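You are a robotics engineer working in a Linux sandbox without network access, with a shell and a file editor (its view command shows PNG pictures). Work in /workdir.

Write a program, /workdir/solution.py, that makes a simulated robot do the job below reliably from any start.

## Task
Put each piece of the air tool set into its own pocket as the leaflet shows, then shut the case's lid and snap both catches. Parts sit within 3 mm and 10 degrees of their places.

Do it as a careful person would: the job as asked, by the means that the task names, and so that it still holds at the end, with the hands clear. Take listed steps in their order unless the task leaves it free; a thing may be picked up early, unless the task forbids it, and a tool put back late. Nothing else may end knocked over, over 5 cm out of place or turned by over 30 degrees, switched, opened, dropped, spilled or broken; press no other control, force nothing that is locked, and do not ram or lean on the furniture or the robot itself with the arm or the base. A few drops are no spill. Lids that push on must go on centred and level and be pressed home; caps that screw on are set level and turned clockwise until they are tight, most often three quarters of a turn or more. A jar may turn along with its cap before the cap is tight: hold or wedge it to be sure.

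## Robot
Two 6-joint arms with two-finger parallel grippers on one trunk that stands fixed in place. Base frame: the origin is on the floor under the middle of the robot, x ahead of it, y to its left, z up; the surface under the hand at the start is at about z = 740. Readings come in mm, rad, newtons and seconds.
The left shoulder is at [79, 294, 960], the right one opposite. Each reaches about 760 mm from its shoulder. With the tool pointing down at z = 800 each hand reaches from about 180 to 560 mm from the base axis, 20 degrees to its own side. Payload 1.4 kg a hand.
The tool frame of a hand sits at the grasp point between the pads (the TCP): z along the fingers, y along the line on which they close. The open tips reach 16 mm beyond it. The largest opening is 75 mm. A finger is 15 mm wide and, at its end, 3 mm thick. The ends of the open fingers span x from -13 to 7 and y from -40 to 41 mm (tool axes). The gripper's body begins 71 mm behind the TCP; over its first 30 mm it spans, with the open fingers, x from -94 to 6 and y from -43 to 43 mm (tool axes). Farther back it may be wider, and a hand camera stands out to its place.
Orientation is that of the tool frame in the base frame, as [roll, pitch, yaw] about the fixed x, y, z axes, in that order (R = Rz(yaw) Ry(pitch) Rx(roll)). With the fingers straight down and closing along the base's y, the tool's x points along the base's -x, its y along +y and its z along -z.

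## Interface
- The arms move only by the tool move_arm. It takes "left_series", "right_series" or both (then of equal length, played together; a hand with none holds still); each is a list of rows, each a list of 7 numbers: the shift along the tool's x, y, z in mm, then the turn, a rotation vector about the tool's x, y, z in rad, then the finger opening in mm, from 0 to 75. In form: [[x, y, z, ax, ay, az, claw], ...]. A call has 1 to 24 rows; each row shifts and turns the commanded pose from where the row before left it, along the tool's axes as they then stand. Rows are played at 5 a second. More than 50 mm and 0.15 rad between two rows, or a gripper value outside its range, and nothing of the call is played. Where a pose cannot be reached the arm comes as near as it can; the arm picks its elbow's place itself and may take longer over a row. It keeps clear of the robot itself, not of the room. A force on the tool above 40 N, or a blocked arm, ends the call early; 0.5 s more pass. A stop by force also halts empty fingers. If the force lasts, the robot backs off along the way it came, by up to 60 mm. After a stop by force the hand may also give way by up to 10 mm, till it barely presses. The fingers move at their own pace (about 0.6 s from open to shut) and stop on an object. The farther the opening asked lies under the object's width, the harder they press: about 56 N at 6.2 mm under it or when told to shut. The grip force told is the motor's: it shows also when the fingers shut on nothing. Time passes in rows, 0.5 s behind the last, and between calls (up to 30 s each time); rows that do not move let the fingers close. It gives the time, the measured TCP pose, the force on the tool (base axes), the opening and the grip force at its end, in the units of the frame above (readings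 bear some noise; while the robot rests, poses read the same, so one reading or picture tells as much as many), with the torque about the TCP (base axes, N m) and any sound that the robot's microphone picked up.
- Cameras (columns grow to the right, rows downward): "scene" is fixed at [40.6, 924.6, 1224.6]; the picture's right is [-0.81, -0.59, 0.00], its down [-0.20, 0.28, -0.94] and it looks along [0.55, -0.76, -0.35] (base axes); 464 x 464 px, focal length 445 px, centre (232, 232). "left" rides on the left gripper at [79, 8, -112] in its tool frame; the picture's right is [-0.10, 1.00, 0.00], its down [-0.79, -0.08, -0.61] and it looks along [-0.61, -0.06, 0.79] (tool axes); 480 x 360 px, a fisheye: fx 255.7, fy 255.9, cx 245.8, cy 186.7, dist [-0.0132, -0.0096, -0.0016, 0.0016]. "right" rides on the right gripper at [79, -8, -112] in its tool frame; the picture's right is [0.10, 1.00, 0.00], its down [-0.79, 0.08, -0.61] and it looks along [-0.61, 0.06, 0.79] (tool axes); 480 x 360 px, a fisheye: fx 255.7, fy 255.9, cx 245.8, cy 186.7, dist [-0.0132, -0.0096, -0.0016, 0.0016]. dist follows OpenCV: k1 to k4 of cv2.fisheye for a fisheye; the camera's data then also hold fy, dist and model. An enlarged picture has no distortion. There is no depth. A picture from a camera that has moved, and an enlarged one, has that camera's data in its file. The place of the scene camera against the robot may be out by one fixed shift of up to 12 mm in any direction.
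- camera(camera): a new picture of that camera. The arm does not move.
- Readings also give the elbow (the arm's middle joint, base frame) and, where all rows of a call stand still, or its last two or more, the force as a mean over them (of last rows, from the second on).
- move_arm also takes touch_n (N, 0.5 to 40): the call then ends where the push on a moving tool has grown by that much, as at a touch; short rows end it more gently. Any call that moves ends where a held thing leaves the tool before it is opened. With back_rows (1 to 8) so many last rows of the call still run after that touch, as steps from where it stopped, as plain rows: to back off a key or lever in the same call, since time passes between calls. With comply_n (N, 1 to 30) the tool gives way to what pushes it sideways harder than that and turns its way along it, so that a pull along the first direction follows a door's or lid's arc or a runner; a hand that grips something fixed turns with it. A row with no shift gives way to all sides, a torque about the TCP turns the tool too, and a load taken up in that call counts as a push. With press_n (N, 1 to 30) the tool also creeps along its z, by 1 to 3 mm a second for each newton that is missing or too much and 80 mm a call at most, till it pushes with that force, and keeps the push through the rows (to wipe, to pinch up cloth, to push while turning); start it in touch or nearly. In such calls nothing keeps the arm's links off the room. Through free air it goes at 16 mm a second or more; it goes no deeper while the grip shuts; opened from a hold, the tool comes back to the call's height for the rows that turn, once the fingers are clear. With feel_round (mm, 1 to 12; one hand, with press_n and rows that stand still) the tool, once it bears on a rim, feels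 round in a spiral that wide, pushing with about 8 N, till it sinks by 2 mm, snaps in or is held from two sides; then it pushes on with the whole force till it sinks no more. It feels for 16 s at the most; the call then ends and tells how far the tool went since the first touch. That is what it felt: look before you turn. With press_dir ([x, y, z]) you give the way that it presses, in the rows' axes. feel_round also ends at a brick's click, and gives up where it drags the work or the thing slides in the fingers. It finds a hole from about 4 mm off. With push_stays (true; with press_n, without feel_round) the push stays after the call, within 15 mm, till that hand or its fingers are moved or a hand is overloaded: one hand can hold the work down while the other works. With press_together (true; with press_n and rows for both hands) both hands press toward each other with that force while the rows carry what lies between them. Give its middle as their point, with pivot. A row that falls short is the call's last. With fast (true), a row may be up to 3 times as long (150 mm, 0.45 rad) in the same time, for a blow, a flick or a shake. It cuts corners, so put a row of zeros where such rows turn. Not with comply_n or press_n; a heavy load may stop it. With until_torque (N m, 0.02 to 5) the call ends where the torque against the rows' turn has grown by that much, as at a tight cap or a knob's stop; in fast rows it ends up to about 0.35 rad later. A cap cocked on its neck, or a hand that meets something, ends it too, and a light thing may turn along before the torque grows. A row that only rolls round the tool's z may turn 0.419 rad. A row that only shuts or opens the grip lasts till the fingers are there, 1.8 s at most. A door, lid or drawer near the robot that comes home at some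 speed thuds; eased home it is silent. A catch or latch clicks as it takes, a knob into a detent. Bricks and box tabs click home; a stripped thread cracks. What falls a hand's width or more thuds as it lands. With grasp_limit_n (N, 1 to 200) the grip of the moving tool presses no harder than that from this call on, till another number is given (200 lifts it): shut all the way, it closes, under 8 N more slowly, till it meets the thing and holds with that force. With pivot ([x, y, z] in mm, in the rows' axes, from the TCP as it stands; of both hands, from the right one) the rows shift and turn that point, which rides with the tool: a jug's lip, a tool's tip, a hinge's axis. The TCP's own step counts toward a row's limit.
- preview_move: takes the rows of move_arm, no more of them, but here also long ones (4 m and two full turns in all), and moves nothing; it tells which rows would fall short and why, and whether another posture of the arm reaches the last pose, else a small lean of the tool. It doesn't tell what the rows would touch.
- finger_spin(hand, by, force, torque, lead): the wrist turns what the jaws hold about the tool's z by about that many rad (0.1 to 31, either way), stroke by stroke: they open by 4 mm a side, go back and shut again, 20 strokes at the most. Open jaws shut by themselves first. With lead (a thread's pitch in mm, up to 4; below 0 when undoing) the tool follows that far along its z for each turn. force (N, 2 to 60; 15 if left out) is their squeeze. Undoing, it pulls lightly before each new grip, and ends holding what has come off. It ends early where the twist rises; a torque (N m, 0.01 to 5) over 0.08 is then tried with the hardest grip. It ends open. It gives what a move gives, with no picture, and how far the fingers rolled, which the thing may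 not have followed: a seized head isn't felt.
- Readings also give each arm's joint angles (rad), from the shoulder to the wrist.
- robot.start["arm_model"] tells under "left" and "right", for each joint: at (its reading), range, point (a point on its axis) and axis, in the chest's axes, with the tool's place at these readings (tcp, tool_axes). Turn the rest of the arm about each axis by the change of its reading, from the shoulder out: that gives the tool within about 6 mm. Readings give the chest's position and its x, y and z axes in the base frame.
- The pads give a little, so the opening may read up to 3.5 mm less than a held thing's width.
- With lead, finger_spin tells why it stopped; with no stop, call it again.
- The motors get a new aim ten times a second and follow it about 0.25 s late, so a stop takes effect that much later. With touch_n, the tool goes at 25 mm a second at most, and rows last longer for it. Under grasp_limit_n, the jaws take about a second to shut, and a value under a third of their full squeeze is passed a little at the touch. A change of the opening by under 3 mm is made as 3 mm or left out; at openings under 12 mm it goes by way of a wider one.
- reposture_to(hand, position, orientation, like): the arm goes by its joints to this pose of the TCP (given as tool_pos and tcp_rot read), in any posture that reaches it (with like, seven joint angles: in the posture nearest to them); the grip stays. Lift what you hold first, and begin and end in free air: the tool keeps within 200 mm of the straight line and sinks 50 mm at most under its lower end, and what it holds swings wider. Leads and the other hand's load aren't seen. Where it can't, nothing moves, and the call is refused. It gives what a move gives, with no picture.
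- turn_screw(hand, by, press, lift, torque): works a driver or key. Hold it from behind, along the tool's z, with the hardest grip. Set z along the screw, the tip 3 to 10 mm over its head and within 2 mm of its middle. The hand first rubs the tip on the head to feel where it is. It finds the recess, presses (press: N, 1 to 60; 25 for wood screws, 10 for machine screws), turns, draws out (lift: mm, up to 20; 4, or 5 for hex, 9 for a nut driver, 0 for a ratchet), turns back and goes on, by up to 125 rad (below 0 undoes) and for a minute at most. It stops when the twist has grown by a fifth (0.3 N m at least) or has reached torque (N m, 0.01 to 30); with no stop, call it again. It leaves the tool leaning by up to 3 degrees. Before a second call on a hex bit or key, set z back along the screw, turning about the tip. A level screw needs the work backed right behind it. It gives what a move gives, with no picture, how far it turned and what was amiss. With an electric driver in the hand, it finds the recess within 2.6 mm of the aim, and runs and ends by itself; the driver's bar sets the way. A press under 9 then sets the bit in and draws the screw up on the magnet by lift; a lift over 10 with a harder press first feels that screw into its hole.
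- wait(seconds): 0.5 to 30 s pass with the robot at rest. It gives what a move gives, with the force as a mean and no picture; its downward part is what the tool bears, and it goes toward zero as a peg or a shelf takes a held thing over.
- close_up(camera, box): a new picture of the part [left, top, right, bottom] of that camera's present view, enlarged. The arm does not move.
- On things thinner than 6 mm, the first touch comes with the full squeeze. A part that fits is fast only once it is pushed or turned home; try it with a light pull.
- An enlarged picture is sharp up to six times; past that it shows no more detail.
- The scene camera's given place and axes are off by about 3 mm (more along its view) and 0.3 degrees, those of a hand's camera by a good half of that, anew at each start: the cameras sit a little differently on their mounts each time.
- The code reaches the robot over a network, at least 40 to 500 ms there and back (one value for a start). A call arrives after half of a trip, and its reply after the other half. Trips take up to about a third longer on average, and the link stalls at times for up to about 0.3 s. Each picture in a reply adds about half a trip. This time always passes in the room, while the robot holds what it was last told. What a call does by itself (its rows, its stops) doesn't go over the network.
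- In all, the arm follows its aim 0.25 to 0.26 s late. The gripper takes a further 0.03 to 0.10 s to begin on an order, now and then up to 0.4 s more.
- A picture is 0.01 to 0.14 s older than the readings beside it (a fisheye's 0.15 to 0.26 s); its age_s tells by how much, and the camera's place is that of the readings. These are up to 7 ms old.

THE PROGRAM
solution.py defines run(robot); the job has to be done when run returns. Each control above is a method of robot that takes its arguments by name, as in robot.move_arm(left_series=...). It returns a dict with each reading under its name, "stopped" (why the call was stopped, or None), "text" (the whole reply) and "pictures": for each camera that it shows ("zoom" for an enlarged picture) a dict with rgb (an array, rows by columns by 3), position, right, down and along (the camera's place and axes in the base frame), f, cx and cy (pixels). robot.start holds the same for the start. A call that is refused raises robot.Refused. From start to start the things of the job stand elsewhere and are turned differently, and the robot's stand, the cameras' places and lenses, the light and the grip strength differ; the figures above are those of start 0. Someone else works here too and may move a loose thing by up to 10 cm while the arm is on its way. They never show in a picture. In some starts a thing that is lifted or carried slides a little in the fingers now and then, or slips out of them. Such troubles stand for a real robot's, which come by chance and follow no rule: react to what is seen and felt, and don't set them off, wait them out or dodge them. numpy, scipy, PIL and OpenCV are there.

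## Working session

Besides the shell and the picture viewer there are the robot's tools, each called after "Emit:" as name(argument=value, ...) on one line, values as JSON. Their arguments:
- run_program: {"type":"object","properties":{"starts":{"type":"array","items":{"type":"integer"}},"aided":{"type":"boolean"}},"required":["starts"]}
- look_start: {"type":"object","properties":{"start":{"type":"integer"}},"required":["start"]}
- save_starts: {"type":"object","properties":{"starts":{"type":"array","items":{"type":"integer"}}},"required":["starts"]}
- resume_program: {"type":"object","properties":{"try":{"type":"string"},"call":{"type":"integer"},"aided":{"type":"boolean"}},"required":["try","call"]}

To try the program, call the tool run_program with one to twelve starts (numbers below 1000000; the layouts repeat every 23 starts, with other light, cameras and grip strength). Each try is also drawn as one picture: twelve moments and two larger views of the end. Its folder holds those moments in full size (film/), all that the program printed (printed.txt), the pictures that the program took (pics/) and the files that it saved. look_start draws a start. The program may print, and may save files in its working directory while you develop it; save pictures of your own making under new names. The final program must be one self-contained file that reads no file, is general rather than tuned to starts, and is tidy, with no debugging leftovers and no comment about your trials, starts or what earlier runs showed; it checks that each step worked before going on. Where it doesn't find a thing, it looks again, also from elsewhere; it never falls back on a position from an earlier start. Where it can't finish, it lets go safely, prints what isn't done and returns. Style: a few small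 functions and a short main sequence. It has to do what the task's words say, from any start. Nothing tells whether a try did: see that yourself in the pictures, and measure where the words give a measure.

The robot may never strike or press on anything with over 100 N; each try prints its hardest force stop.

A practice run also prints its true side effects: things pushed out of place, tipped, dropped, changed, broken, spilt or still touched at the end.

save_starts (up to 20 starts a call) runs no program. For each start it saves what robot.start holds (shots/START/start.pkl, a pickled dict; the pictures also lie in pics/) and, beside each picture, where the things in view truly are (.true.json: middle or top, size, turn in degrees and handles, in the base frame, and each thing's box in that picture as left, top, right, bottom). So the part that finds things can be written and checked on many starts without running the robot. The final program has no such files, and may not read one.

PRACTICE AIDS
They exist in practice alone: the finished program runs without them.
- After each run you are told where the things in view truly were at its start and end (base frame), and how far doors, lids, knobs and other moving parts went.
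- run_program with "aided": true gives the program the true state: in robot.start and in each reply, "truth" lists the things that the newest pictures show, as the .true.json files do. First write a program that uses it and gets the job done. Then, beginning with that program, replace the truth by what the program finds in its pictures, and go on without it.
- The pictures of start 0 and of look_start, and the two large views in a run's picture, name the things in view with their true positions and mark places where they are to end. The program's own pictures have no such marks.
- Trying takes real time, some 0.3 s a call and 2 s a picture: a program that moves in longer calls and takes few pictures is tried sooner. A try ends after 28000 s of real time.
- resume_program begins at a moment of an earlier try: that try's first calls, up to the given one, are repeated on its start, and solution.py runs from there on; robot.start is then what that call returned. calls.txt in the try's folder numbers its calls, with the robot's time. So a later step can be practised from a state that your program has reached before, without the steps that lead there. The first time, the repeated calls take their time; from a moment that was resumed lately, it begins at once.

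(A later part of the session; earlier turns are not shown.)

```bash
cd /workdir; cat src/f_find.py src/g_grasp.py src/h_handle.py
```

```text
# ---------------------------------------------------------------- finding the parts

def look_at_table(site, arm, point, radius):
    view = arm.look(np.asarray(point, float), radius)
    view.screens.append((TRAY, site.case))
    return view


def look_at_part(site, arm, part, border):
    radius = part.kind.radius + border
    return look_at_table(site, arm, part.middle, radius) if part.stands else arm.look(part.middle, radius)


def note_parts(site, parts):
    """Enter newly seen parts in place of the older entries that they supersede."""
    older = [old for old in site.loose if not any(overlap(old, new) for new in parts)]
    for kind, count in site.counts().items():
        seen = [part for part in parts if part.kind is kind]
        others = sorted((part for part in older if part.kind is kind),
                        key=lambda old: -min([norm(old.middle - new.middle) for new in seen], default=0))
        older = [part for part in older if part not in others[max(count - len(seen), 0):]]
    site.loose = older + parts
    site.standing += [part.middle[:2] for part in parts]


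def take_in(site, looks):
    """Note the parts in looks, also those that only show through the open lid."""
    parts, behind = recognise(looks, site.counts()), apply(site.case, (190, 0, -14))
    veiled = [(view.unveiled(), behind, 150) for view, centre, reach in looks if norm(centre - behind) < reach + 150]
    note_parts(site, recognise(veiled, site.counts(), parts))


def table_looks(site, arm, aside):
    """Pictures of an arm's side of the table; aside shifts the places looked from."""
    for x, pitch, range_ in ((300, 0, 390), (505, -15, 400), (710, -30, 430)):
        middle = np.array([x, (330 + aside) * arm.sign, TABLE])
        for y in (110, 330, 550) if face(site, arm, middle, -azimuth(arm, middle) * arm.sign, pitch, range_) else ():
            centre = np.array([x, y * arm.sign, TABLE + 10])
            yield look_at_table(site, arm, centre, 160), centre, 165


def survey(site, aside=0):
    take_in(site, [look for arm in site.arms for look in table_looks(site, arm, aside)])


def look_behind(site, arm):
    """Note the parts behind the case, while the lid is down."""
    looks = []
    for y in (90, -90):
        centre = apply(site.case, (200, y, -14))
        if face(site, arm, centre, 0, -25, 300):
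            looks.append((look_at_table(site, arm, centre, 130), centre, 135))
            looks[-1][0].screens.append((LID, site.case @ lid_frame(site.lid)))
    note_parts(site, recognise(looks, site.counts()))


def look_again(site, arm, part):
    """A close look at a loose part and its neighbours. Gives whether it still lies about where it did."""
    kind, radius = part.kind, part.kind.radius + 45
    view = look_at_part(site, arm, part, 45)
    T, met = track(view, part)
    seen = recognise([(view, part.middle, radius)], site.counts()) if part.stands else []
    there = [other for other in seen if overlap(other, part)]
    if there and there[0].kind is kind:
        turn = heading(inv(there[0].pose) @ part.pose)
        T = there[0].pose @ turned(Z, round(turn / kind.period) * kind.period if kind.period else turn)
    elif there or met < (0.6 if part.stands else 0.4):
        site.loose.remove(part)
        if part.stands:
            take_in(site, [(look_at_table(site, arm, part.middle, 170), part.middle, 170)])
        return False
    part.pose = raised(T, part.middle[2] - apply(T, kind.shape.middle)[2])
    note_parts(site, [part] + [other for other in seen if other not in there])
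    return True


# ---------------------------------------------------------------- finding a part that has fallen or sits badly

def look_among(site, arm, point, radius):
    """A picture with the known parts blanked out. On the case, the foam's pattern corrects the camera's pose."""
    view = arm.look(point, radius)
    view.screens += [(part.kind.shape, part.pose) for part in site.loose + site.packed]
    if site.floor(point) > TABLE:
        case, met = fit_case(view, site.case, (5, 3, 2, 1, 0.7, 0.5))
        if met > 0.55 and distance(case, site.case) < 12:
            return View(view.picture, site.case @ inv(case) @ view.camera, view.screens)
    return view


def laid_down(kind, T, slant):
    """A part that rests on the table, squared up where no more than slant degrees are missing."""
    excess = tilt(T) - Part(kind, T).lean
    T = swivelled(kind.shape, T, unit(np.cross(T[:3, 2], Z)), excess if abs(excess) < slant else 0)
    return Part(kind, raised(T, TABLE - apply(T, kind.shape.points)[:, 2].min()))


def judge(site, views, kind, spot):
    """Note the part of a kind that views show near a spot, in its pocket or anyhow. Gives whether there is one."""
    for seat in site.free_seats(kind):
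        part = Part(kind, site.case @ seat, seat)
        if norm(part.middle - spot) < 30 and np.mean([shows_seated(view, part, site.case) for view in views]) > 0.63:
            site.packed.append(part)
            return True
    spots = [(point, site.floor(point)) for point in (spot, *prism(circle(24, sides=5), 0, 0)[::2] + spot)]
    for merit, T in fallen_poses(views, site.case, kind, spots, 8):
        part = Part(kind, T)
        if site.floor(part.middle) == TABLE and apply(T, kind.shape.points)[:, 2].min() < TABLE + 9:
            part = laid_down(kind, T, 14)
        if merit > 0.92 and not any(norm(part.middle - other.middle) < 12 for other in site.loose + site.packed):
            site.loose.append(part)
            return True
    return False


def inspect(site, kind, spot):
    """Look from three sides for a part near a spot. Gives whether it is there."""
    arm = site.nearest_arm(spot)
    views = [look_among(site, arm, spot, kind.radius + 55)
             for turn, pitch in ((45, -30), (0, -5), (-45, -30)) if face(site, arm, spot, turn, pitch, 230)]
    return bool(views) and judge(site, views, kind, spot)


def suspects(site, view, kind, centre, reach):
    """The points of a square where a part may lie in any posture: the likeliest on the table and on the case."""
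    table, step = View(view.picture, view.camera, view.screens + [(TRAY, site.case)]), 0.7 * kind.radius + 8
    foam = apply(site.case, block(np.arange(step / 2 - 85, 90, step), np.arange(step / 2 - 142, 142, step), [5]))
    on_table = [(spot, TABLE) for _, spot in likely_spots(table, np.array([*centre[:2], TABLE + 10]), reach, [kind])]
    on_foam = [(spot, site.case[2, 3] - 2) for spot in foam if max(abs(spot - centre)) < reach]
    found = []
    for spots, least in ((on_table, 0.72), (on_foam, 0.88)):
        limit = len(found) + 3
        for merit, T in fallen_poses([view], site.case, kind, spots, 2):
            middle = apply(T, kind.shape.middle)
            if merit > least and len(found) < limit and all(norm(middle - point) > 25 for _, point in found):
                found.append((merit - least, middle))
    return [point for _, point in sorted(found, key=merit_of, reverse=True)]


def hunt(site, kind, centres):
    """Look round each of the centres for a part in any posture. Gives whether it was found."""
    for centre in centres:
        arm = site.nearest_arm(centre)
        if face(site, arm, centre, 0, -5, 300):
            view = look_among(site, arm, centre, 140)
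            if any(inspect(site, kind, spot) for spot in suspects(site, view, kind, centre, 130)):
                return True
    return False


def confirm(site, arm, part):
    """Check from where the hand is that a packed part sits in its pocket; if in doubt, it counts as missing."""
    site.packed.remove(part)
    seated = shows_seated(look_among(site, arm, part.middle, part.kind.radius + 50), part, site.case) > 0.6
    (site.packed if seated else site.handled).append(part)
    site.stalls *= not seated


def review(site):
    """Check every packed part once more."""
    for arm in site.arms:
        if face(site, arm, apply(site.case, (0, 70 * arm.sign, 0)), 0, -20, 240):
            for part in [part for part in site.packed if part.seat[1, 3] * arm.sign > 0]:
                confirm(site, arm, part)

# ---------------------------------------------------------------- planning a grasp

PINCH = np.array([-2.5, 0, 11])     # the spot between the fingertips that a part is held by, in the tool frame
PITCH_COSTS = {0: 0, -15: 0.3, -28: 1, 15: 1.2, -37: 2, -44: 3, 25: 3, -50: 4, 32: 5,
               **{pitch: -0.5 * pitch - 21.5 for pitch in np.arange(-53, -67, -1.5)}}
EASY = 9                            # the highest cost of a transfer that is fine enough for a pocket

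# Where a part can be taken, the best first: into its pocket, or onto the table with a lean. A fussy way ends only
# where the next step is easy.
POCKET = 'pocket'
WAYS = [POCKET, *itertools.product((0, 90, 180), (True, False))]


def lowest_tip(T, gap):
    return np.min(FINGER[0] @ (T[2, :3] * (1, 0, 1)) - (FINGER[0][:, 1] + gap / 2) * abs(T[2, 1])) + T[2, 3]


@dataclass(eq=False)
class Grasp:
    arm: Arm
    kind: Kind
    hold: np.ndarray    # the tool's pose in the part's frame
    width: float
    opening: float
    margin: float = 0.5     # the room that the hand keeps when it puts the part down

    def lift(self, place):
        """How far the hand has to rise from the part at a place for the fingertips to be well clear of it."""
        return apply(place, self.kind.shape.points)[:, 2].max() - lowest_tip(place @ self.hold, 0) + 22

    def above(self, place):
        return raised(place @ self.hold, self.lift(place))


def strain(arm, T):
    """How awkward it is for an arm to go down to a pose; infinite where it cannot."""
    belly = np.min(BULK @ T[2, :3]) + T[2, 3] - TABLE
    if belly < 0.5 or arm.room(q := arm.inverse(T)) < 0.03:
        return np.inf
    room = min(arm.room(q), arm.room(arm.inverse(raised(T, 58))))
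    posture = 4 * max(0.9 - q[2], 0) + 0.3 * (abs(q[5]) + abs(q[4] - np.pi / 2))
    return 0.15 / room + posture + max(9 - belly, 0) if room > 0.03 else np.inf


def grasps(site, part):
    """The (cost, grasp) within reach for a part where it lies, the easiest first."""
    options, floor = [], max(apply(part.pose, part.kind.shape.points)[:, 2].min(), site.floor(part.middle) - 1.5)
    for frame, width, opening, cost in part.kind.grips:
        contact = part.pose @ frame @ pose(Z * 5)
        roll = np.degrees(np.arcsin(np.clip(contact[2, 0], -1, 1)))
        for side, (pitch, extra) in itertools.product((1, -1) if abs(roll) < 35 else (), PITCH_COSTS.items()):
            T = hand(contact[:3, 3], heading(contact) + 90 * side, pitch, -roll * side) @ pose(-PINCH)
            T = raised(T, contact[2, 3] - 5 - lowest_tip(T, 0))
            short = max(floor + 3 - lowest_tip(T, opening), 0)
            T = raised(T, short)
            options += [(cost + extra + abs(roll) / 10 + short + strain(arm, T) + site.whim(),
                         Grasp(arm, part.kind, inv(part.pose) @ T, width, opening))
                        for arm in site.free_arms() if short < 4.5]
    return sorted((option for option in options if option[0] < np.inf), key=merit_of)


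def can_lower(site, part, grasp, place, margin):
    """Whether the hand is clear of everything on its way down to the part at a place."""
    arm, T, boxes = grasp.arm, place @ grasp.hold, site.boxes(grasp.arm, [part, 'idle arm', 'table'])
    return all(clearance(arm, arm.inverse(raised(T, up)), boxes, grasp.opening) > need
               for up, need in ((0, margin), (12, margin + 2), (grasp.lift(place), margin + 6)))


def can_take(site, part, grasp, give=0):
    fingers = apply(grasp.hold, np.vstack(both_fingers(FINGER_SKIN, grasp.opening)))
    margin = (2 if part.stands else 0.5) - give
    return part.kind.shape.apart(fingers) > 2 and can_lower(site, part, grasp, part.pose, margin)


def best_place(site, part, grasp, places, limit, suits=lambda place: True):
    """The easiest (cost, place) under the limit at which a grasp can put a part down, or None."""
    options = [(extra + 1.5 * strain(grasp.arm, place @ grasp.hold), place) for extra, place in places]
    options = sorted((option for option in options if option[0] < limit), key=merit_of)
    return next((o for o in options if can_lower(site, part, grasp, o[1], grasp.margin) and suits(o[1])), None)


def pocket_places(site, grasp):
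    """The (cost, pose) of a part as deep in a free pocket of its kind as the fingers can take it."""
    kind, tips = grasp.kind, lowest_tip(grasp.hold, grasp.opening)
    seat = raised(site.case @ site.free_seats(kind)[0], max(kind.depth + 0.8 - tips, 0))
    return [(0, seat @ turned(Z, yaw)) for yaw in np.arange(0, 360, kind.period or 20) if tips > 3.8]


def table_spots(site, part, arm, boxes):
    """The (cost, frame) of free spots of the table near an arm, in all headings."""
    bearing = np.vstack([apply(site.case, TRAY.points)[:, :2], *site.standing])
    low, high = bearing.min(0) + max(part.kind.radius - 35, 0), bearing.max(0)
    grid = block(np.arange(max(low[0], 280), min(high[0], 570), 45), np.arange(30, 520, 55) * arm.sign, [TABLE])
    crowding = lambda spot: 6 * np.exp(-gap_to(boxes, spot[None] + Z * 10, part.kind.radius) / 30)
    spots = [(norm(spot - part.middle) / 200 + crowding(spot) + site.whim() / 2, spot)
             for spot in grid if low[1] < spot[1] < high[1]]
    return [(cost, pose(spot) @ turned(Z, yaw))
            for cost, spot in sorted(spots, key=merit_of)[:6] for yaw in range(0, 360, 30)]


def table_chooser(site, part, lean, fussy):
    kind, boxes, known = part.kind, site.boxes(site.free_arms()[0], [part, 'idle arm', 'table']), {}
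    spots = {arm: table_spots(site, part, arm, boxes) for arm in site.free_arms()}
    later = replace(site, lid=LID_OPEN, holder=None, loose=[other for other in site.loose if other is not part])

    slants = part.lean > lean == 0 and kind.shape.high[2] < 25      # a flat part settles from a slant by itself
    angles = (0, 15, -15, 30, -30) if slants else (90, -90) if lean == 90 else (lean,)

    def suits(place):
        moved = laid_down(kind, place, 45)
        key = (*moved.middle.round(), *moved.pose[:2, 2].round(1), round(heading(moved.pose)) % (kind.period or 1))
        if key not in known:
            known[key] = gap_to(boxes, apply(place, kind.skin)) > 12 and (
                not fussy or best_grasp(later, moved, (lean - 90, False) if lean else POCKET, EASY - 2))
        return known[key]

    def choose(grasp, limit):
        across = heading(grasp.hold @ turned(Z, 90)) if lean or part.lean else 0
        stances = [(abs(abs(angle) - lean) / 7, kind.resting(turned(X, angle) @ turned(Z, -across)))
                   for angle in angles]
        places = [(cost + extra, spot @ stance) for cost, spot in spots[grasp.arm] for extra, stance in stances]
        return best_place(site, part, grasp, places, limit, suits)

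    return choose


def chooser(site, part, way):
    """A function that gives, for a grasp and a limit, the best (cost, place) at the end of a way, or None."""
    if way == POCKET:
        return lambda grasp, limit: best_place(site, part, grasp, pocket_places(site, grasp), limit)
    return table_chooser(site, part, *way)


def best_grasp(site, part, way, easy=EASY):
    """The easiest grasp that takes a part along a way, or None."""
    lean, limit = (0, easy) if way == POCKET else (way[0], np.inf)
    if not 0 <= part.lean - lean <= (0 if way == POCKET else 90):
        return None
    best, choose = None, chooser(site, part, way)
    for cost, grasp in grasps(site, part):
        option = cost + 0.5 < limit and can_take(site, part, grasp) and choose(grasp, limit - cost)
        if option:
            best, limit = grasp, cost + option[0] - 0.5
    return best

# ---------------------------------------------------------------- picking up and putting down

def regrip_fits(view, arm):
    """Fits of the load to a picture, from ever wilder guesses of how it may have shifted and turned in the jaws."""
    kind, across = arm.load.kind, heading(inv(arm.grip) @ turned(Z, 90))
    turns = [(0, 0, 0)] + [axis * angle for axis in (Y, Z) for angle in (-0.2, 0.2, -0.4, 0.4)]
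    for shift, turn in itertools.product((0 * X, -5 * X, 5 * X, 5 * Z), turns):
        guess = arm.tool @ pose(PINCH + shift, turn) @ pose(-PINCH) @ arm.grip
        yield fit(view, kind.shape, guess, (0.7, 3, 3, 2, 0.3, 4 if kind.period else 0.1), SPANS, across)


def see_load(arm, border=12, fresh=False):
    """Measure how the part lies in the jaws. Gives the view. A grip that is not fresh is kept unless it shows wrong."""
    part, shape, held, met = arm.load, arm.load.kind.shape, arm.tool @ arm.grip, 0
    view = arm.look(apply(held, shape.middle), part.kind.radius + border)
    bare = View(view.picture, view.camera, view.screens[:1])
    if not fresh:
        met = fit(bare, shape, held, [0.12] * 6, (1, 0.5))[1]
        slid = fit(bare, shape, held, (0.12, 0.12, 3, 2, 0.3, 0.3), SPANS, heading(inv(arm.grip) @ turned(Z, 90)))
        held, met = slid if slid[1] > met + 0.12 else (held, met)
    if met < 0.6:
        met = max(met + 0.2, 0.5)
        for found in regrip_fits(bare, arm):
            held, met = max((held, met), found, key=lambda entry: entry[1])
            if found[1] > 0.75:
                break
    part.pose, arm.grip = held, inv(arm.tool) @ held
    view.screens[1] = (shape, held)
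    return view


def pick(site, part, grasp):
    """From above a part, take it and lift it clear."""
    arm, lift = grasp.arm, grasp.lift(part.pose)
    arm.opening = grasp.opening
    arm.line(raised(part.pose @ grasp.hold, lift - 8), 10, still=1)
    seen, met = track(look_at_part(site, arm, part, 20), part)
    T = (seen if met > 0.55 else part.pose) @ grasp.hold
    aim = raised(T, arm.sinks)
    if arm.lower(aim, touch_n=18) and distance(arm.tool, aim) > 3:
        arm.line(raised(T, lift))
        raise Trouble(f'the fingers met something on their way to the {part.kind.name}')
    arm.jaws(0, grasp_limit_n=40)
    if not -4 < arm.gap - grasp.width < 8:
        arm.jaws(grasp.opening)
        arm.line(raised(T, lift))
        raise Trouble(f'the jaws missed the {part.kind.name}')
    site.loose.remove(part)
    arm.load, arm.grasp = part, replace(grasp, width=arm.gap)
    arm.grip = pose((inv(arm.tool) @ aim)[:3, 3] * (1, 0, 1)) @ inv(grasp.hold)
    arm.line(raised(T, 18), 6, still=1)
    see_load(arm, fresh=True)
    arm.sinks += np.clip(0.4 * (part.pose @ grasp.hold - arm.tool)[2, 3], -1, 1)


def fetch(site, part, grasp):
    """Look at a part from close by and pick it up. Gives False where it lies so that the grasp no longer suits."""
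    arm = grasp.arm
    site.handled.append(part)
    site.stalls += 1
    for _ in range(2):
        arm.opening = min(grasp.opening + 15, 75)
        travel(site, arm, grasp.above(part.pose))
        if not (look_again(site, arm, part) and strain(arm, part.pose @ grasp.hold) < np.inf
                and can_take(site, part, grasp, 5)):
            return False
        if distance(arm.tool, grasp.above(part.pose)) < 20:
            break
    pick(site, part, grasp)
    return True


def release(arm):
    """Open the jaws and draw the hand up. Gives the part."""
    part, arm.load, opening = arm.load, None, min(arm.grasp.width + 9, arm.grasp.opening)
    arm.jaws(opening)
    for _ in range(5):
        if arm.gap < opening - 2:       # wedged in a pocket, the fingers would lift the case
            arm.jaws(0)
            arm.nudge(3 * Z)
            arm.jaws(opening)
    arm.line(raised(arm.tool, arm.grasp.lift(arm.tool @ arm.grip) + 5), 8, still=1)
    return part


def set_down(site, arm, place):
    """Stand the load on the table."""
    travel(site, arm, raised(place @ inv(arm.grip), 20))
    see_load(arm)
    arm.line(raised(place @ inv(arm.grip), -2), 2.5, still=1)
    site.loose.append(laid_down(release(arm).kind, place, 45))


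def sight_case(site, view):
    """The case's pose as the arm that took the picture has to aim at it."""
    view.screens += [(part.kind.shape, part.pose) for part in site.packed]
    case, met = fit_case(view, site.case, (5, 3, 2, 1, 0.7, 0.5))
    if met < 0.6 or distance(case, site.case) > 12:
        raise Trouble('the case is not where it was')
    return case


def press_in(site, arm, place):
    """Look how far the load has sunk, and press on while it gives. Gives the eye, the case and the load's height in it."""
    shape, last = arm.load.kind.shape, 0
    while True:
        view = arm.look(apply(site.case @ place, shape.middle), arm.load.kind.radius + 50)
        case = sight_case(site, view)
        height = (inv(case) @ arm.tool @ arm.grip)[2, 3]
        if not place[2, 3] + 1.5 < height < last - 1.3:
            return view.eye, case, height
        arm.line(raised(arm.tool, max(place[2, 3] - height - 2, -10)), 2, still=1)
        last = height


def insert(site, arm, place):
    """Set the load into its pocket. Each miss tells how far the joints' friction and the eye for depth mislead."""
    kind, place, bias = arm.load.kind, inv(site.case) @ place, np.zeros(6)
    depth = -place[2, 3]
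    enough = max(0.7 * depth, 3 + kind.radius / 70)     # a long part can sink some way with one end on the rim
    travel(site, arm, raised(site.case @ place @ inv(arm.grip), depth + 15))
    for attempt in range(14):
        goal = place @ pose((*circle(min(attempt // 3, 2.5), sides=5)[2 * attempt % 5], 0))     # later ones feel round
        aim = sight_case(site, see_load(arm, 50)) @ goal @ pose(bias[:3], bias[3:]) @ inv(arm.grip)
        arm.follow([arm.inverse(raised(aim, depth + up)) for up in (9, -min(depth + 3, 7))], 2, still=1)
        eye, case, height = press_in(site, arm, place)
        if height < 0.1 * attempt - enough:
            break
        if height > -2.3:       # it bears on the foam, so its true height is nil
            foot = arm.tool @ arm.grip
            arm.grip = inv(arm.tool) @ pose(0.7 * np.clip(height, -1.3, 1.5) * unit(foot[:3, 3] - eye)) @ foot
        bias -= 0.4 * np.clip(twist(inv(case @ goal) @ arm.tool @ arm.grip), -2.5, 2.5) * (1, 1, 0, 0, 0, 1)
        arm.line(raised(arm.tool, 16 - min(height, 0)), 6, still=1)
    else:
        raise Trouble(f'the {kind.name} does not go into its pocket')
    for step in range(8):       # the fingers have to open above the foam
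        short = 1.5 - lowest_tip(inv(case) @ arm.tool, arm.gap)
        if short > 1.3:
            arm.nudge(Z * min(short, 2)) if step else arm.line(raised(arm.tool, short), 1.5, still=1)
    part = release(arm)
    part.seat = raised(place, depth - kind.depth)
    part.pose = site.case @ part.seat
    site.packed.append(part)
```

```bash
cd /workdir; cat n; cat dev/hook.py; cat dev/t_full.py dev/t_gun.py dev/t_slip.py; ls runs | tail -15; ls runs/036_start32
```

```text
#!/bin/sh
# n RUN [from] [to] : notes without routine lines
awk -F'[][]' -v a=${2:-0} -v b=${3:-99999} '$2+0>=a && $2+0<=b && /^\[/' $(ls -d /workdir/runs/$1* | head -1)/notes.txt | grep -v -e checkpoint ${X:+-e "$X"} | sed 's/  */ /g' | cut -c1-${W:-150}
"""dev-only logging round main"""
import sys,pickle,time,traceback; sys.path.insert(0,'/workdir/dev')
import numpy as np, main
from numpy.linalg import inv,norm
np.set_printoptions(precision=1,suppress=True,linewidth=200)
LOG=[]; F=None; STATE={}
def say(*a,show=False):
    global F
    if F is None: F=open('notes.txt','w')
    s=' '.join(f'{v:.2f}' if isinstance(v,(float,np.floating)) else str(v) for v in a)
    F.write(f"[{STATE.get('n',0)}] {s}\n"); F.flush()
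    if show: print(s)
class Spy:
    def __init__(s,robot): s._r=robot; s.start=robot.start; s.Refused=robot.Refused; STATE.update(n=0,pic=0,last=robot.start); LOG.append(dict(kind='start',start=robot.start))
    def __getattr__(s,name):
        f=getattr(s._r,name)
        def g(**kw):
            if STATE['n']>STATE.get('maxn',1100) or time.process_time()>1100: raise KeyboardInterrupt('BUDGET')
            r=f(**kw); STATE['n']+=1
            if r.get('pictures'): STATE['pic']+=1
            if name in('move_arm','reposture_to','wait'):
                STATE['last']=r
                LOG.append(dict(kind='move',n=STATE['n'],kw=kw,r={k:v for k,v in r.items() if k!='pictures'}))
                extra=[l for l in r['text'].split('\n') if not l.startswith(('time','left_','right_','chest','left joints','right joints'))]
                if extra or r['stopped']: say('   reply:',r['stopped'],extra)
            if r.get('truth'): STATE['truth']=r['truth']
            return r
        return g
_look=main.Arm.look
def look(self,*a,**k):
    v=_look(self,*a,**k); v.pic=STATE['pic']
    LOG.append(dict(kind='look',n=STATE['n'],pic=v.pic,side=self.side,camera=v.camera,tool=self.tool,gap=self.gap,motors=self.motors,command=self.command,play=self.play,errors=self.errors,
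        picture={k:x for k,x in v.picture.items() if k!='rgb'},truth=STATE.get('truth'),tag=STATE.get('tag') or sys._getframe(1).f_code.co_name,load=(self.load.kind.name,self.grip) if self.load else None))
    return v
main.Arm.look=look
def scene(robot,box=None):
    r=robot.camera(camera='scene') if box is None else robot.close_up(camera='scene',box=box)
    return r['pictures']['scene' if box is None else 'zoom']
def scene_at(robot,point,radius):
    if 'scene' not in STATE: STATE['scene']=robot.start.get('pictures',{}).get('scene') or scene(robot)
    p=STATE['scene']; v=main.View(p,main.camera_pose(p)); c=v.project(np.array(point,float)); h=max(20,p['f']*radius/np.linalg.norm(point-v.eye))
    c=np.clip(c,h,464-h); return scene(robot,[int(x) for x in np.r_[c-h,c+h]])
def wrap(fn):
    def run(robot):
        t=time.time()
        try: fn(Spy(robot))
        except BaseException: s=traceback.format_exc(); say(s); print(s.strip().split("\n")[-1][:200])
        finally:
            pickle.dump(LOG,open('log.pkl','wb')); say('real',time.time()-t,'cpu',time.process_time(),'calls',STATE['n'],'pics',STATE['pic'],show=True)
    return run

import copy,os,glob
def checkpoint(site,name):
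    robots=[a.robot for a in site.arms]
    for a in site.arms: a.robot=None
    pickle.dump((site,STATE['n']),open(f'ck_{name}.pkl','wb'))
    for a,r in zip(site.arms,robots): a.robot=r
    say('checkpoint',name,STATE['n'])
def restore(robot,run,name):
    site,n=pickle.load(open(sorted(glob.glob(f'/workdir/runs/{run}*/ck_{name}.pkl'),key=len)[0],'rb')); STATE['n']=n
    site.handled=getattr(site,'handled',[]); STATE['maxn']=n+500
    for a in site.arms: a.robot=robot; a.sinks=getattr(a,'sinks',1.0)
    if site.home is None: site.home=site.case
    for p in site.loose+site.packed+site.handled+[a.load for a in site.arms if a.load]: p.kind=next(k for k in main.KINDS if k.name==p.kind.name)
    for a in site.arms:
        if a.load: a.grasp.kind=next(k for k in main.KINDS if k.name==a.grasp.kind.name)
    return site

def trace(name,fmt,before=None):
    if not hasattr(main,name): return
    f=getattr(main,name)
    def g(*a,**k):
        if before: before(*a,**k)
        r=f(*a,**k)
        if fmt: fmt(r,*a,**k)
        return r
    setattr(main,name,g)
deg=np.degrees
def tw(T): t=main.twist(T); return np.r_[t[:3],deg(t[3:])]
def truth(name,near=None):
    ts=[t for t in STATE.get('truth') or [] if name in t['name']]
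    return min(ts,key=lambda t:0 if near is None else norm(np.array(t['centre'])-near)) if ts else None
def true_in_case(part):
    c=truth('air tool case') or STATE.get('truecase'); STATE['truecase']=c; t=truth(part.kind.name,part.middle)
    if not(c and t): return ''
    return f"TRUE {np.array(t['centre'])-c['centre']-[0,0,12]} yaw {t['yaw']+90:.0f} tilt {t['tilt']} case {c['centre'][:2]} {c['yaw']}"
_fit=main.fit
def fit(view,shape,guess,*a,**k):
    T,m=_fit(view,shape,guess,*a,**k); name=next((x.name for x in main.KINDS if x.shape is shape),'case' if shape is None else 'other')
    LOG.append(dict(kind='fit',n=STATE['n'],pic=STATE['pic'],name=name,T=T,guess=guess,met=m,caller=sys._getframe(1).f_code.co_name)); STATE['met']=float(m); STATE['fits']=STATE.get('fits',[])+[m]; return T,m
main.fit=fit
def _b(arm,*a,**k):
    STATE['fits']=[]
    if k.get('fresh'): STATE['nom']=arm.grip
trace('see_load',lambda r,arm,*a,**k: say('  load pic',STATE['pic'],'met',float(max(STATE['fits'])),'n',len(STATE['fits']),'gap',arm.gap,'grip',tw(arm.grip@STATE.get('hold',np.eye(4)))),_b)
def _sp(r,site,view):
    arm=next((a for a in site.arms if a.load),None)
    if not arm or 'place' not in STATE: return
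    place=STATE['place']; P=inv(r)@arm.tool@arm.grip; m=tw(inv(place)@P)
    say('    case met',STATE['met'],'miss',m,'z',P[2,3],'znom',(inv(r)@arm.tool@STATE['nom'])[2,3],'mid',main.apply(P,arm.load.kind.shape.middle),true_in_case(arm.load)[:48])
trace('sight_case',_sp)
def _ins(site,arm,place): STATE['place']=inv(site.case)@place; T=place@inv(arm.grip); say(' INSERT yaw',round(main.heading(T@main.turned(main.Z,180))),'pitch',round(main.tilt(T))-180,'q',arm.inverse(T).round(2).tolist(),'z',STATE['place'][2,3])
trace('insert',None,_ins)
trace('set_down',None,lambda site,grasp,place: say(' SET DOWN',place[:2,3],main.heading(place),'tilt',round(main.tilt(place))))
def _pick(site,part,grasp):
    STATE['hold']=grasp.hold; T=part.pose@grasp.hold
    say('PICK',part.kind.name,grasp.arm.side,part.middle,'z0',part.pose[2,3]-740,'yaw',round(main.heading(T@main.turned(main.Z,180))),'pitch',round(np.degrees(np.arctan2(T[2,0],-T[2,2]))),'tilt',round(main.tilt(part.pose)),'w',grasp.width,'t',STATE['last'].get('time'))
trace('pick',None,_pick)
trace('look_again',lambda r,site,arm,part: say('  again pic',STATE['pic'],part.kind.name,r and (part.middle-STATE['was'][0],round(main.heading(part.pose)-STATE['was'][1]))),lambda site,arm,part: STATE.update(was=(part.middle,main.heading(part.pose))))

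def _seat(r,site,arm,part):
    f=LOG[-1]; say('  SEATED' if part in site.packed else '  NOT SEATED','pic',STATE['pic'],part.kind.name,'met',float(f['met']),tw(inv(f['guess'])@f['T'])[[0,1,5]],'mid',main.apply(part.seat,part.kind.shape.middle),true_in_case(part)[:48])
trace('confirm',_seat)
trace('survey',lambda r,site,*a,**k: say('SURVEY pic',STATE['pic'],a,k,'missing',[(x.name,n-sum(p.kind is x for p in site.loose)) for x,n in site.counts().items() if n>sum(p.kind is x for p in site.loose)]))
trace('relocate_case',lambda r,site,arm: say('RELOCATE pic',STATE['pic'],arm.side,'met',STATE['met'],site.case[:2,3],main.heading(site.case)))
trace('swing_lid',None,lambda site,a,*_: say('SWING',site.holder.side,site.lid,a,'gap',site.holder.gap))
trace('snap',lambda r,*a: say('SNAPPED'))
trace('judge',lambda r,site,views,kind,spot: say('JUDGE pic',STATE['pic'],kind.name,spot,r,STATE.pop('F',''),'loose',[(p.middle,round(main.tilt(p.pose))) for p in site.loose if p.kind is kind and not p.stands],'TRUE',(truth(kind.name,spot) or {}).get('centre'),(truth(kind.name,spot) or {}).get('tilt')))
trace('fallen_poses',lambda r,*a: STATE.update(F=[(round(float(m),2),round(main.tilt(T))) for m,T in r[:3]]))
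trace('suspects',lambda r,site,view,kind,centre,reach: say('SUSPECTS pic',STATE['pic'],kind.name,centre,STATE.pop('F',''),r))
def _ck(name):
    def f(site,*a,**k):
        STATE['site']=site; checkpoint(site,str(STATE['n']))
    return f
trace('advance',None,_ck('a')); trace('recover',None,_ck('r')); trace('shut_lid',None,_ck('s')); trace('review',None,_ck('v'))
main.print=lambda *a: say('>>',*a,show=True)
from hook import *
run=wrap(main.run)
"""try nozzle grips on the gun"""
from hook import *
from main import *
import main
def go(robot):
    site=restore(robot,'030_start1',CK); k=KINDS[4]; rng=np.random.default_rng(1)
    for i,(y,w,z) in enumerate([(-20,7.8,5),(-20,7.8,5),(-26,7.8,5),(-17,7.8,5),(-20,7.8,8),(-7,13.6,5),(-12,13.6,5),(-7,13.6,9)]):
        k.grips=flats((0,y,z),[0],w)[:1]; part=next(p for p in site.loose if p.kind is k); site.stalls=0
        try:
            opts=[g for c,g in grasps(site,part) if can_take(site,part,g)]
            steep=[g for g in opts if tilt(part.pose@g.hold)<180-(40 if i%2 else 10)]
            g=(steep or opts)[0]; was=part.pose; say('TRY',y,w,z,show=True)
            if not fetch(site,part,g): say('no fetch',show=True); continue
            arm=g.arm; t=lambda: (truth('blow gun') or {})
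            say('  held gap',arm.gap,'grip',tw(arm.grip@g.hold),'tilt',t().get('tilt'),show=True)
            T=arm.tool; travel(site,arm,pose((-90,0,80))@T); travel(site,arm,raised(T,10)); see_load(arm)
            say('  after gap',arm.gap,'grip',tw(arm.grip@g.hold),'tilt',t().get('tilt'),show=True)
            set_down(site,arm,pose((-3,0,0))@was)
        except Trouble as e:
            say('TROUBLE',e,show=True); recover(site)
            if site.missing(k): search(site,k)
CK='155'
run=wrap(go)
"""whole job, with the jaws opened in mid-path now and then"""
from hook import *
from main import *
import main
_travel=main.travel; S={'n':0}
def travel(site,arm,T,park_other=True):
    if 'rng' not in S and site.home is not None: S['rng']=np.random.default_rng(int(abs(site.home[:2,3]).sum()*100))
    if arm.load and S['n']<5 and arm.load.kind.name not in S and not site.holder and S['rng'].uniform()<(0.25 if 'conn' in arm.load.kind.name else 0.55):
        S['n']+=1; S[arm.load.kind.name]=1; rng=S['rng']
        park(site,site.other(arm)); path=[arm.q]+route(site,arm,arm.inverse(T),25)
        fine=np.vstack([np.linspace(a,b,max(2,int(stride(a,b)/12)),endpoint=False) for a,b in zip(path,path[1:])]+path[-1:])
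        k=int(len(fine)*rng.uniform(.2,1)); arm.follow(list(fine[1:k+1])); part,arm.load=arm.load,None
        arm.opening=min(arm.gap+14,75); arm.follow(list(fine[k:k+6])); part.pose=arm.tool@arm.grip
        say('FORCED DROP',part.kind.name,part.middle)
        raise Trouble(f'the {part.kind.name} was let go')
    return _travel(site,arm,T,park_other)
main.travel=travel
run=wrap(main.run)
033_start3
034_start1
035_start1
036_start24
036_start25
036_start26
036_start28
036_start32
036_start33
036_start34
036_start35
036_start37
036_start39
036_start40
036_start45
calls.txt
ck_102.pkl
ck_132.pkl
ck_146.pkl
ck_162.pkl
ck_177.pkl
ck_244.pkl
ck_252.pkl
ck_278.pkl
ck_316.pkl
ck_336.pkl
ck_358.pkl
ck_378.pkl
ck_410.pkl
ck_482.pkl
ck_490.pkl
ck_508.pkl
ck_523.pkl
ck_530.pkl
ck_545.pkl
ck_552.pkl
ck_583.pkl
ck_600.pkl
ck_623.pkl
ck_639.pkl
ck_647.pkl
ck_665.pkl
ck_683.pkl
ck_69.pkl
ck_694.pkl
ck_703.pkl
ck_86.pkl
film
film.png
log.pkl
notes.txt
pics
printed.txt
solution.py
```

```bash
cd /workdir; W=170 X="case met" ./n 036_start32 | head -230 | tail -170
```

```text
[254] again pic 111 blow gun (array([ 0.3, -0.9, 0. ]), 0)
[254] PICK blow gun left [522.9 304.1 751. ] z0 -0.07 yaw 16 pitch -15 tilt 0 w 21.70 t 465.20
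[261] load pic 113 met 0.78 n 1 gap 22.30 grip [-2.4 -0.1 -1.2 -0. -0.1 0.1]
[261] INSERT yaw -16 pitch -15 q [0.42, 1.03, 1.06, 0.79, 1.61, 0.14] z -6.37
[263] load pic 114 met 0.60 n 2 gap 22.30 grip [-2.4 -0.1 -1.2 -0. -0.1 0.1]
[267] load pic 116 met 0.67 n 2 gap 22.30 grip [-2.4 -0.1 -1.3 -0. -0.1 0.1]
[278] SEATED pic 118 blow gun met 0.70 [-1.1 1.3 0.6] mid [30.6 63.2 2. ] TRUE [33. 64. 2.] yaw 0 tilt 0 case [501.0, 0.0
[281] again pic 119 steel nipple (array([0.7, 1.2, 0. ]), 1)
[281] PICK steel nipple right [ 351.3 -281.4 760.5] z0 0.00 yaw 27 pitch 0 tilt 0 w 16.40 t 512.50
[288] load pic 121 met 0.91 n 1 gap 15.60 grip [-2.5 0.8 1.2 0.1 0.2 0.1]
[288] INSERT yaw -62 pitch 0 q [0.47, 1.02, 1.1, 1.02, 1.58, 1.55] z -10.00
[290] load pic 122 met 0.91 n 2 gap 15.60 grip [-2.5 0.8 1.2 0.1 0.2 0.1]
[296] load pic 125 met 0.92 n 2 gap 15.60 grip [-2. 0.7 0.4 0.1 0.2 0.1]
[300] load pic 127 met 0.92 n 2 gap 15.60 grip [-1.6 0.7 -0.3 0.1 0.2 0.1]
[304] load pic 129 met 0.93 n 2 gap 15.60 grip [-1.5 0.7 -0.5 0.1 0.2 0.1]
[308] load pic 131 met 0.91 n 2 gap 15.60 grip [-1.4 0.7 -0.7 0.1 0.2 0.1]
[316] SEATED pic 134 steel nipple met 0.84 [-0.9 0.6 0.1] mid [-24.6 -32.8 10.5] TRUE [-21. -32. 10.] yaw 240 tilt 0 case [501.0
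[318] again pic 135 steel nipple (array([0.4, 1.1, 0. ]), -2)
[318] PICK steel nipple right [ 474.2 -239.1 760.5] z0 -0.00 yaw 16 pitch 0 tilt 0 w 16.40 t 574.50
[326] load pic 137 met 0.90 n 1 gap 15.60 grip [-1.1 0.8 -1.3 -0. 0.4 -0.6]
[326] INSERT yaw -2 pitch -1 q [0.55, 1.02, 1.09, 1.02, 1.58, 0.59] z -8.87
[328] load pic 138 met 0.89 n 2 gap 15.60 grip [-1.1 0.8 -1.3 -0. 0.4 -0.6]
[336] SEATED pic 141 steel nipple met 0.64 [-0.1 0.7 0.1] mid [-62.5 -32.8 10.5] TRUE [-59. -32. 10.] yaw 0 tilt 0 case [501.0, 
[338] again pic 142 steel nipple (array([0.8, 0.6, 0. ]), 1)
[338] PICK steel nipple right [ 403.1 -238. 760.5] z0 -0.00 yaw 0 pitch -15 tilt 0 w 16.40 t 607.90
[344] load pic 144 met 0.90 n 1 gap 15.60 grip [-2.4 0.8 2.1 0.3 -0.3 -0.8]
[344] INSERT yaw 57 pitch -15 q [0.61, 0.92, 1.27, 0.71, 1.46, -0.38] z -10.00
[346] load pic 145 met 0.89 n 2 gap 15.60 grip [-2.4 0.8 2.1 0.3 -0.3 -0.8]
[350] load pic 147 met 0.85 n 2 gap 15.60 grip [-2. 0.8 1.3 0.3 -0.3 -0.8]
[358] SEATED pic 150 steel nipple met 0.78 [ 0.7 -0.2 -0.1] mid [-43.6 -1.8 10.5] TRUE [-40. -2. 10.] yaw 60 tilt 0 case [501.0,
[360] again pic 151 tape roll (array([ 0.8, -0.2, 0. ]), 0)
[360] PICK tape roll right [ 528.7 -436. 749. ] z0 0.00 yaw -20 pitch -15 tilt 0 w 48 t 646.30
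[366] load pic 153 met 0.94 n 1 gap 46.90 grip [-2.4 0.7 -0.1 0. -0.2 0. ]
[366] INSERT yaw -2 pitch -15 q [0.37, 1.04, 1.04, 0.82, 1.67, 0.38] z -6.00
[368] load pic 154 met 0.95 n 2 gap 46.90 grip [-2.4 0.7 -0.1 0. -0.2 0. ]
[372] load pic 156 met 0.97 n 2 gap 46.90 grip [-2.4 0.7 -0.2 0. -0.2 0. ]
[378] SEATED pic 158 tape roll met 0.98 [-0.8 -0.8 0. ] mid [ 45.8 -101.8 3. ] TRUE [ 49. -103. 3.] yaw 265 tilt 0 case [50
[380] again pic 159 dial gauge (array([2.8, 4.6, 0. ]), 0)
[380] PICK dial gauge right [ 696.8 -291.6 752. ] z0 -0.06 yaw -2 pitch -44 tilt 0 w 50 t 679.50
[386] load pic 161 met 0.88 n 1 gap 47.70 grip [1.9 0.6 0.7 0.3 0.8 0.2]
[386] INSERT yaw -41 pitch -45 q [0.64, 1.13, 0.96, 0.85, 2.33, 1.28] z -9.50
[388] load pic 162 met 0.69 n 2 gap 47.70 grip [1.9 0.6 0.7 0.3 0.8 0.2]
[392] load pic 164 met 0.71 n 2 gap 47.70 grip [1.8 0.6 0.7 0.3 0.8 0.2]
[398] load pic 167 met 0.70 n 2 gap 47.70 grip [1.8 0.6 0.7 0.3 0.8 0.2]
[402] load pic 169 met 0.75 n 2 gap 47.70 grip [1.8 0.6 0.8 0.3 0.8 0.2]
[410] SEATED pic 172 dial gauge met 0.78 [-1.5 0. -0. ] mid [ 35.2 -37.8 2.5] TRUE [ 38. -39. 2.] yaw 1 tilt 0 case [502.0, 
[412] again pic 173 hex reducer (array([ 2.4, -3.4, 0. ]), -1)
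[412] PICK hex reducer right [ 552.8 -519. 755. ] z0 -0.00 yaw -45 pitch -28 tilt 0 w 20.60 t 731.50
[419] load pic 175 met 0.97 n 1 gap 19.90 grip [-3.2 0.9 -1. 0.8 0.9 1.1]
[419] INSERT yaw 0 pitch -29 q [0.52, 0.72, 1.71, 0.27, 1.81, 0.47] z -3.80
[421] load pic 176 met 0.95 n 2 gap 19.90 grip [-3.2 0.9 -1. 0.8 0.9 1.1]
[425] load pic 178 met 1.00 n 2 gap 19.90 grip [-3.2 0.9 -1. 0.8 0.9 1.1]
[429] load pic 180 met 0.99 n 2 gap 19.90 grip [-3.2 0.9 -1. 0.8 0.9 1.1]
[433] load pic 182 met 0.94 n 2 gap 19.90 grip [-3.2 0.9 -1. 0.8 0.9 1.1]
[437] load pic 184 met 0.98 n 2 gap 19.90 grip [-3.2 0.9 -1. 0.8 0.9 1.1]
[443] load pic 187 met 0.91 n 2 gap 19.90 grip [-2.7 0.8 -1.8 0.8 0.9 1.1]
[449] load pic 190 met 0.87 n 2 gap 19.90 grip [-2.3 0.8 -2.6 0.8 0.9 1.1]
[455] load pic 193 met 0.76 n 2 gap 19.90 grip [-1.8 0.8 -3.4 0.8 0.9 1.1]
[459] load pic 195 met 0.85 n 2 gap 19.90 grip [-2.2 0.8 -2.7 0.8 0.9 1.1]
[463] load pic 197 met 0.92 n 2 gap 19.90 grip [-2.5 0.8 -2.2 0.8 0.9 1.1]
[467] load pic 199 met 0.96 n 2 gap 19.90 grip [-2.7 0.8 -1.8 0.8 0.9 1.1]
[471] load pic 201 met 0.92 n 2 gap 19.90 grip [-2.8 0.9 -1.6 0.8 0.9 1.1]
[475] load pic 203 met 0.87 n 2 gap 19.90 grip [-2.9 0.9 -1.4 0.8 0.9 1.1]
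[479] load pic 205 met 0.89 n 2 gap 19.90 grip [-2.7 0.8 -1.9 0.8 0.9 1.1]
[482] >> Setback: the hex reducer does not go into its pocket.
[485] RELOCATE pic 207 right met 0.95 [500.4 -13.2] -1.72
[485] SET DOWN [ 530.7 -250. ] 60.00 tilt 0
[487] load pic 208 met 0.99 n 2 gap 19.90 grip [-2.8 0.9 -1.6 0.8 0.9 1.1]
[492] again pic 209 hex reducer (array([1. , 2.7, 0. ]), 2)
[492] PICK hex reducer right [ 531.7 -247.3 755. ] z0 0.00 yaw 2 pitch -15 tilt 0 w 20.60 t 852.50
[500] load pic 211 met 1.00 n 1 gap 19.90 grip [-1.5 0.8 -0.2 0. 0.2 0.2]
[500] INSERT yaw -2 pitch -15 q [0.47, 0.88, 1.35, 0.68, 1.7, 0.49] z -5.60
[502] load pic 212 met 0.65 n 2 gap 19.90 grip [-1.5 0.9 1.7 0.2 3.7 0.1]
[508] SEATED pic 214 hex reducer met 0.99 [0.6 0.4 0.4] mid [-11.7 -71.8 8. ] TRUE [ -9. -71. 8.] yaw 0 tilt 0 case [502.0, 
[511] RELOCATE pic 215 left met 0.93 [500.2 -12.8] -1.63
[514] SWING left 108.00 15 gap 49.90
[519] again pic 216 hex reducer (array([2.4, 0.9, 0. ]), 1)
[519] PICK hex reducer right [ 725.5 -116.8 755. ] z0 -0.00 yaw 43 pitch -54 tilt 0 w 20.60 t 921.90
[522] reply: stopped in row 11 (right hand): the force on the tool changed by as much as was asked; the commanded pose now lies on the row's line, as far along as the too
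[523] reply: stopped in row 6 (right hand): the force on the tool passed its limit at 40 N (the readings are from after the stop); the commanded pose is now the measured 
[523] >> Setback: the fingers met something on their way to the hex reducer.
[524] reply: None ['stops so far: 1, the hardest at 40 N']
[524] SWING left 15 108.00 gap 49.80
[525] reply: None ['stops so far: 1, the hardest at 40 N']
[526] reply: None ['stops so far: 1, the hardest at 40 N']
[527] reply: None ['stops so far: 1, the hardest at 40 N']
[528] reply: None ['stops so far: 1, the hardest at 40 N']
[529] reply: None ['stops so far: 1, the hardest at 40 N']
[530] reply: None ['stops so far: 1, the hardest at 40 N']
[531] reply: None ['stops so far: 1, the hardest at 40 N']
[532] RELOCATE pic 218 left met 0.92 [500. -13.6] -1.69
[533] reply: None ['stops so far: 1, the hardest at 40 N']
[534] reply: None ['stops so far: 1, the hardest at 40 N']
[535] reply: None ['stops so far: 1, the hardest at 40 N']
[535] SWING left 108.00 15 gap 49.70
[536] reply: None ['stops so far: 1, the hardest at 40 N']
[537] reply: None ['stops so far: 1, the hardest at 40 N']
[538] reply: None ['stops so far: 1, the hardest at 40 N']
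[539] reply: None ['stops so far: 1, the hardest at 40 N']
[540] again pic 219 hex reducer (array([-2. , -0.4, 0. ]), -1)
[540] PICK hex reducer right [ 723.5 -117.2 755. ] z0 -0.00 yaw 32 pitch -53 tilt 0 w 13.20 t 982.80
[541] reply: None ['stops so far: 1, the hardest at 40 N']
[543] reply: None ['stops so far: 1, the hardest at 40 N']
[544] reply: stopped in row 6 (right hand): the force on the tool changed by as much as was asked; the commanded pose now lies on the row's line, as far along as the tool
[545] reply: None ['stops so far: 1, the hardest at 40 N']
[545] >> Setback: the fingers met something on their way to the hex reducer.
[546] reply: None ['stops so far: 1, the hardest at 40 N']
[546] SWING left 15 108.00 gap 49.80
[547] reply: None ['stops so far: 1, the hardest at 40 N']
[548] reply: None ['stops so far: 1, the hardest at 40 N']
[549] reply: None ['stops so far: 1, the hardest at 40 N']
[550] reply: None ['stops so far: 1, the hardest at 40 N']
[551] reply: None ['stops so far: 1, the hardest at 40 N']
[552] reply: None ['stops so far: 1, the hardest at 40 N']
[553] reply: None ['stops so far: 1, the hardest at 40 N']
[554] RELOCATE pic 221 left met 0.93 [500. -13.] -1.57
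[555] reply: None ['stops so far: 1, the hardest at 40 N']
[556] reply: None ['stops so far: 1, the hardest at 40 N']
[557] reply: None ['stops so far: 1, the hardest at 40 N']
[557] SWING left 108.00 15 gap 49.90
[558] reply: None ['stops so far: 1, the hardest at 40 N']
[559] reply: None ['stops so far: 1, the hardest at 40 N']
[560] reply: None ['stops so far: 1, the hardest at 40 N']
[561] reply: None ['stops so far: 1, the hardest at 40 N']
[562] again pic 222 hex reducer (array([2.7, 1.5, 0. ]), 3)
[563] reply: None ['stops so far: 1, the hardest at 40 N']
[564] again pic 223 hex reducer (array([2.8, 2.2, 0. ]), -2)
[564] PICK hex reducer right [ 729. -113.5 755. ] z0 -0.00 yaw 33 pitch -53 tilt 0 w 13.20 t 1048.70
[565] reply: None ['stops so far: 1, the hardest at 40 N']
[567] reply: None ['stops so far: 1, the hardest at 40 N']
[568] reply: None ['stops so far: 1, the hardest at 40 N']
[569] reply: None ['stops so far: 1, the hardest at 40 N']
[570] reply: None ['stops so far: 1, the hardest at 40 N']
[571] load pic 225 met 0.83 n 1 gap 11.70 grip [0.4 0.6 1.6 1. 1.2 0.8]
[571] SET DOWN [ 530.7 -250. ] 0.00 tilt 0
[572] reply: None ['stops so far: 1, the hardest at 40 N']
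[573] load pic 226 met 0.81 n 2 gap 11.70 grip [ 1.9 0.6 1.8 1. -1. 0.7]
[574] reply: None ['stops so far: 1, the hardest at 40 N']
[575] reply: None ['stops so far: 1, the hardest at 40 N']
[576] reply: None ['stops so far: 1, the hardest at 40 N']
[576] SWING left 15 108.00 gap 49.90
[577] reply: None ['stops so far: 1, the hardest at 40 N']
[578] reply: None ['stops so far: 1, the hardest at 40 N']
[579] reply: None ['stops so far: 1, the hardest at 40 N']
[580] reply: None ['stops so far: 1, the hardest at 40 N']
[581] reply: None ['stops so far: 1, the hardest at 40 N']
[582] reply: None ['stops so far: 1, the hardest at 40 N']
[583] RELOCATE pic 227 left met 0.91 [500.5 -13. ] -1.47
[584] reply: None ['stops so far: 1, the hardest at 40 N']
[585] reply: None ['stops so far: 1, the hardest at 40 N']
[586] again pic 228 hex reducer (array([-5.8, 0.2, 0. ]), 4)
[586] PICK hex reducer right [ 524.9 -249.8 755. ] z0 0.00 yaw 64 pitch 0 tilt 0 w 20.60 t 1101.70
[587] reply: None ['stops so far: 1, the hardest at 40 N']
[589] reply: None ['stops so far: 1, the hardest at 40 N']
[590] reply: None ['stops so far: 1, the hardest at 40 N']
[591] reply: None ['stops so far: 1, the hardest at 40 N']
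[592] load pic 230 met 0.97 n 1 gap 20.00 grip [-0.5 0.7 3.3 -0.2 0.2 0.8]
[592] INSERT yaw -1 pitch 0 q [0.47, 0.96, 1.21, 0.97, 1.57, 0.49] z -7.00
[593] reply: None ['stops so far: 1, the hardest at 40 N']
[594] load pic 231 met 0.87 n 2 gap 20.00 grip [-0.5 0.7 3.3 -0.2 0.2 0.8]
[595] reply: None ['stops so far: 1, the hardest at 40 N']
[597] reply: None ['stops so far: 1, the hardest at 40 N']
[598] reply: None ['stops so far: 1, the hardest at 40 N']
[599] reply: None ['stops so far: 1, the hardest at 40 N']
[600] SEATED pic 233 hex reducer met 0.98 [ 0.1 -0.6 -0.4] mid [-58.5 -71.8 8. ] TRUE [-56. -72. 8.] yaw 0 tilt 0 case [502.0, 
[601] reply: None ['stops so far: 1, the hardest at 40 N']
[602] again pic 234 quick coupler (array([-2.6, 0.1, 0. ]), 0)
[602] PICK quick coupler right [ 451.4 -363.1 762. ] z0 0.00 yaw -10 pitch 0 tilt 0 w 25.40 t 1129.40
[603] reply: None ['stops so far: 1, the hardest at 40 N']
[605] reply: None ['stops so far: 1, the hardest at 40 N']
```

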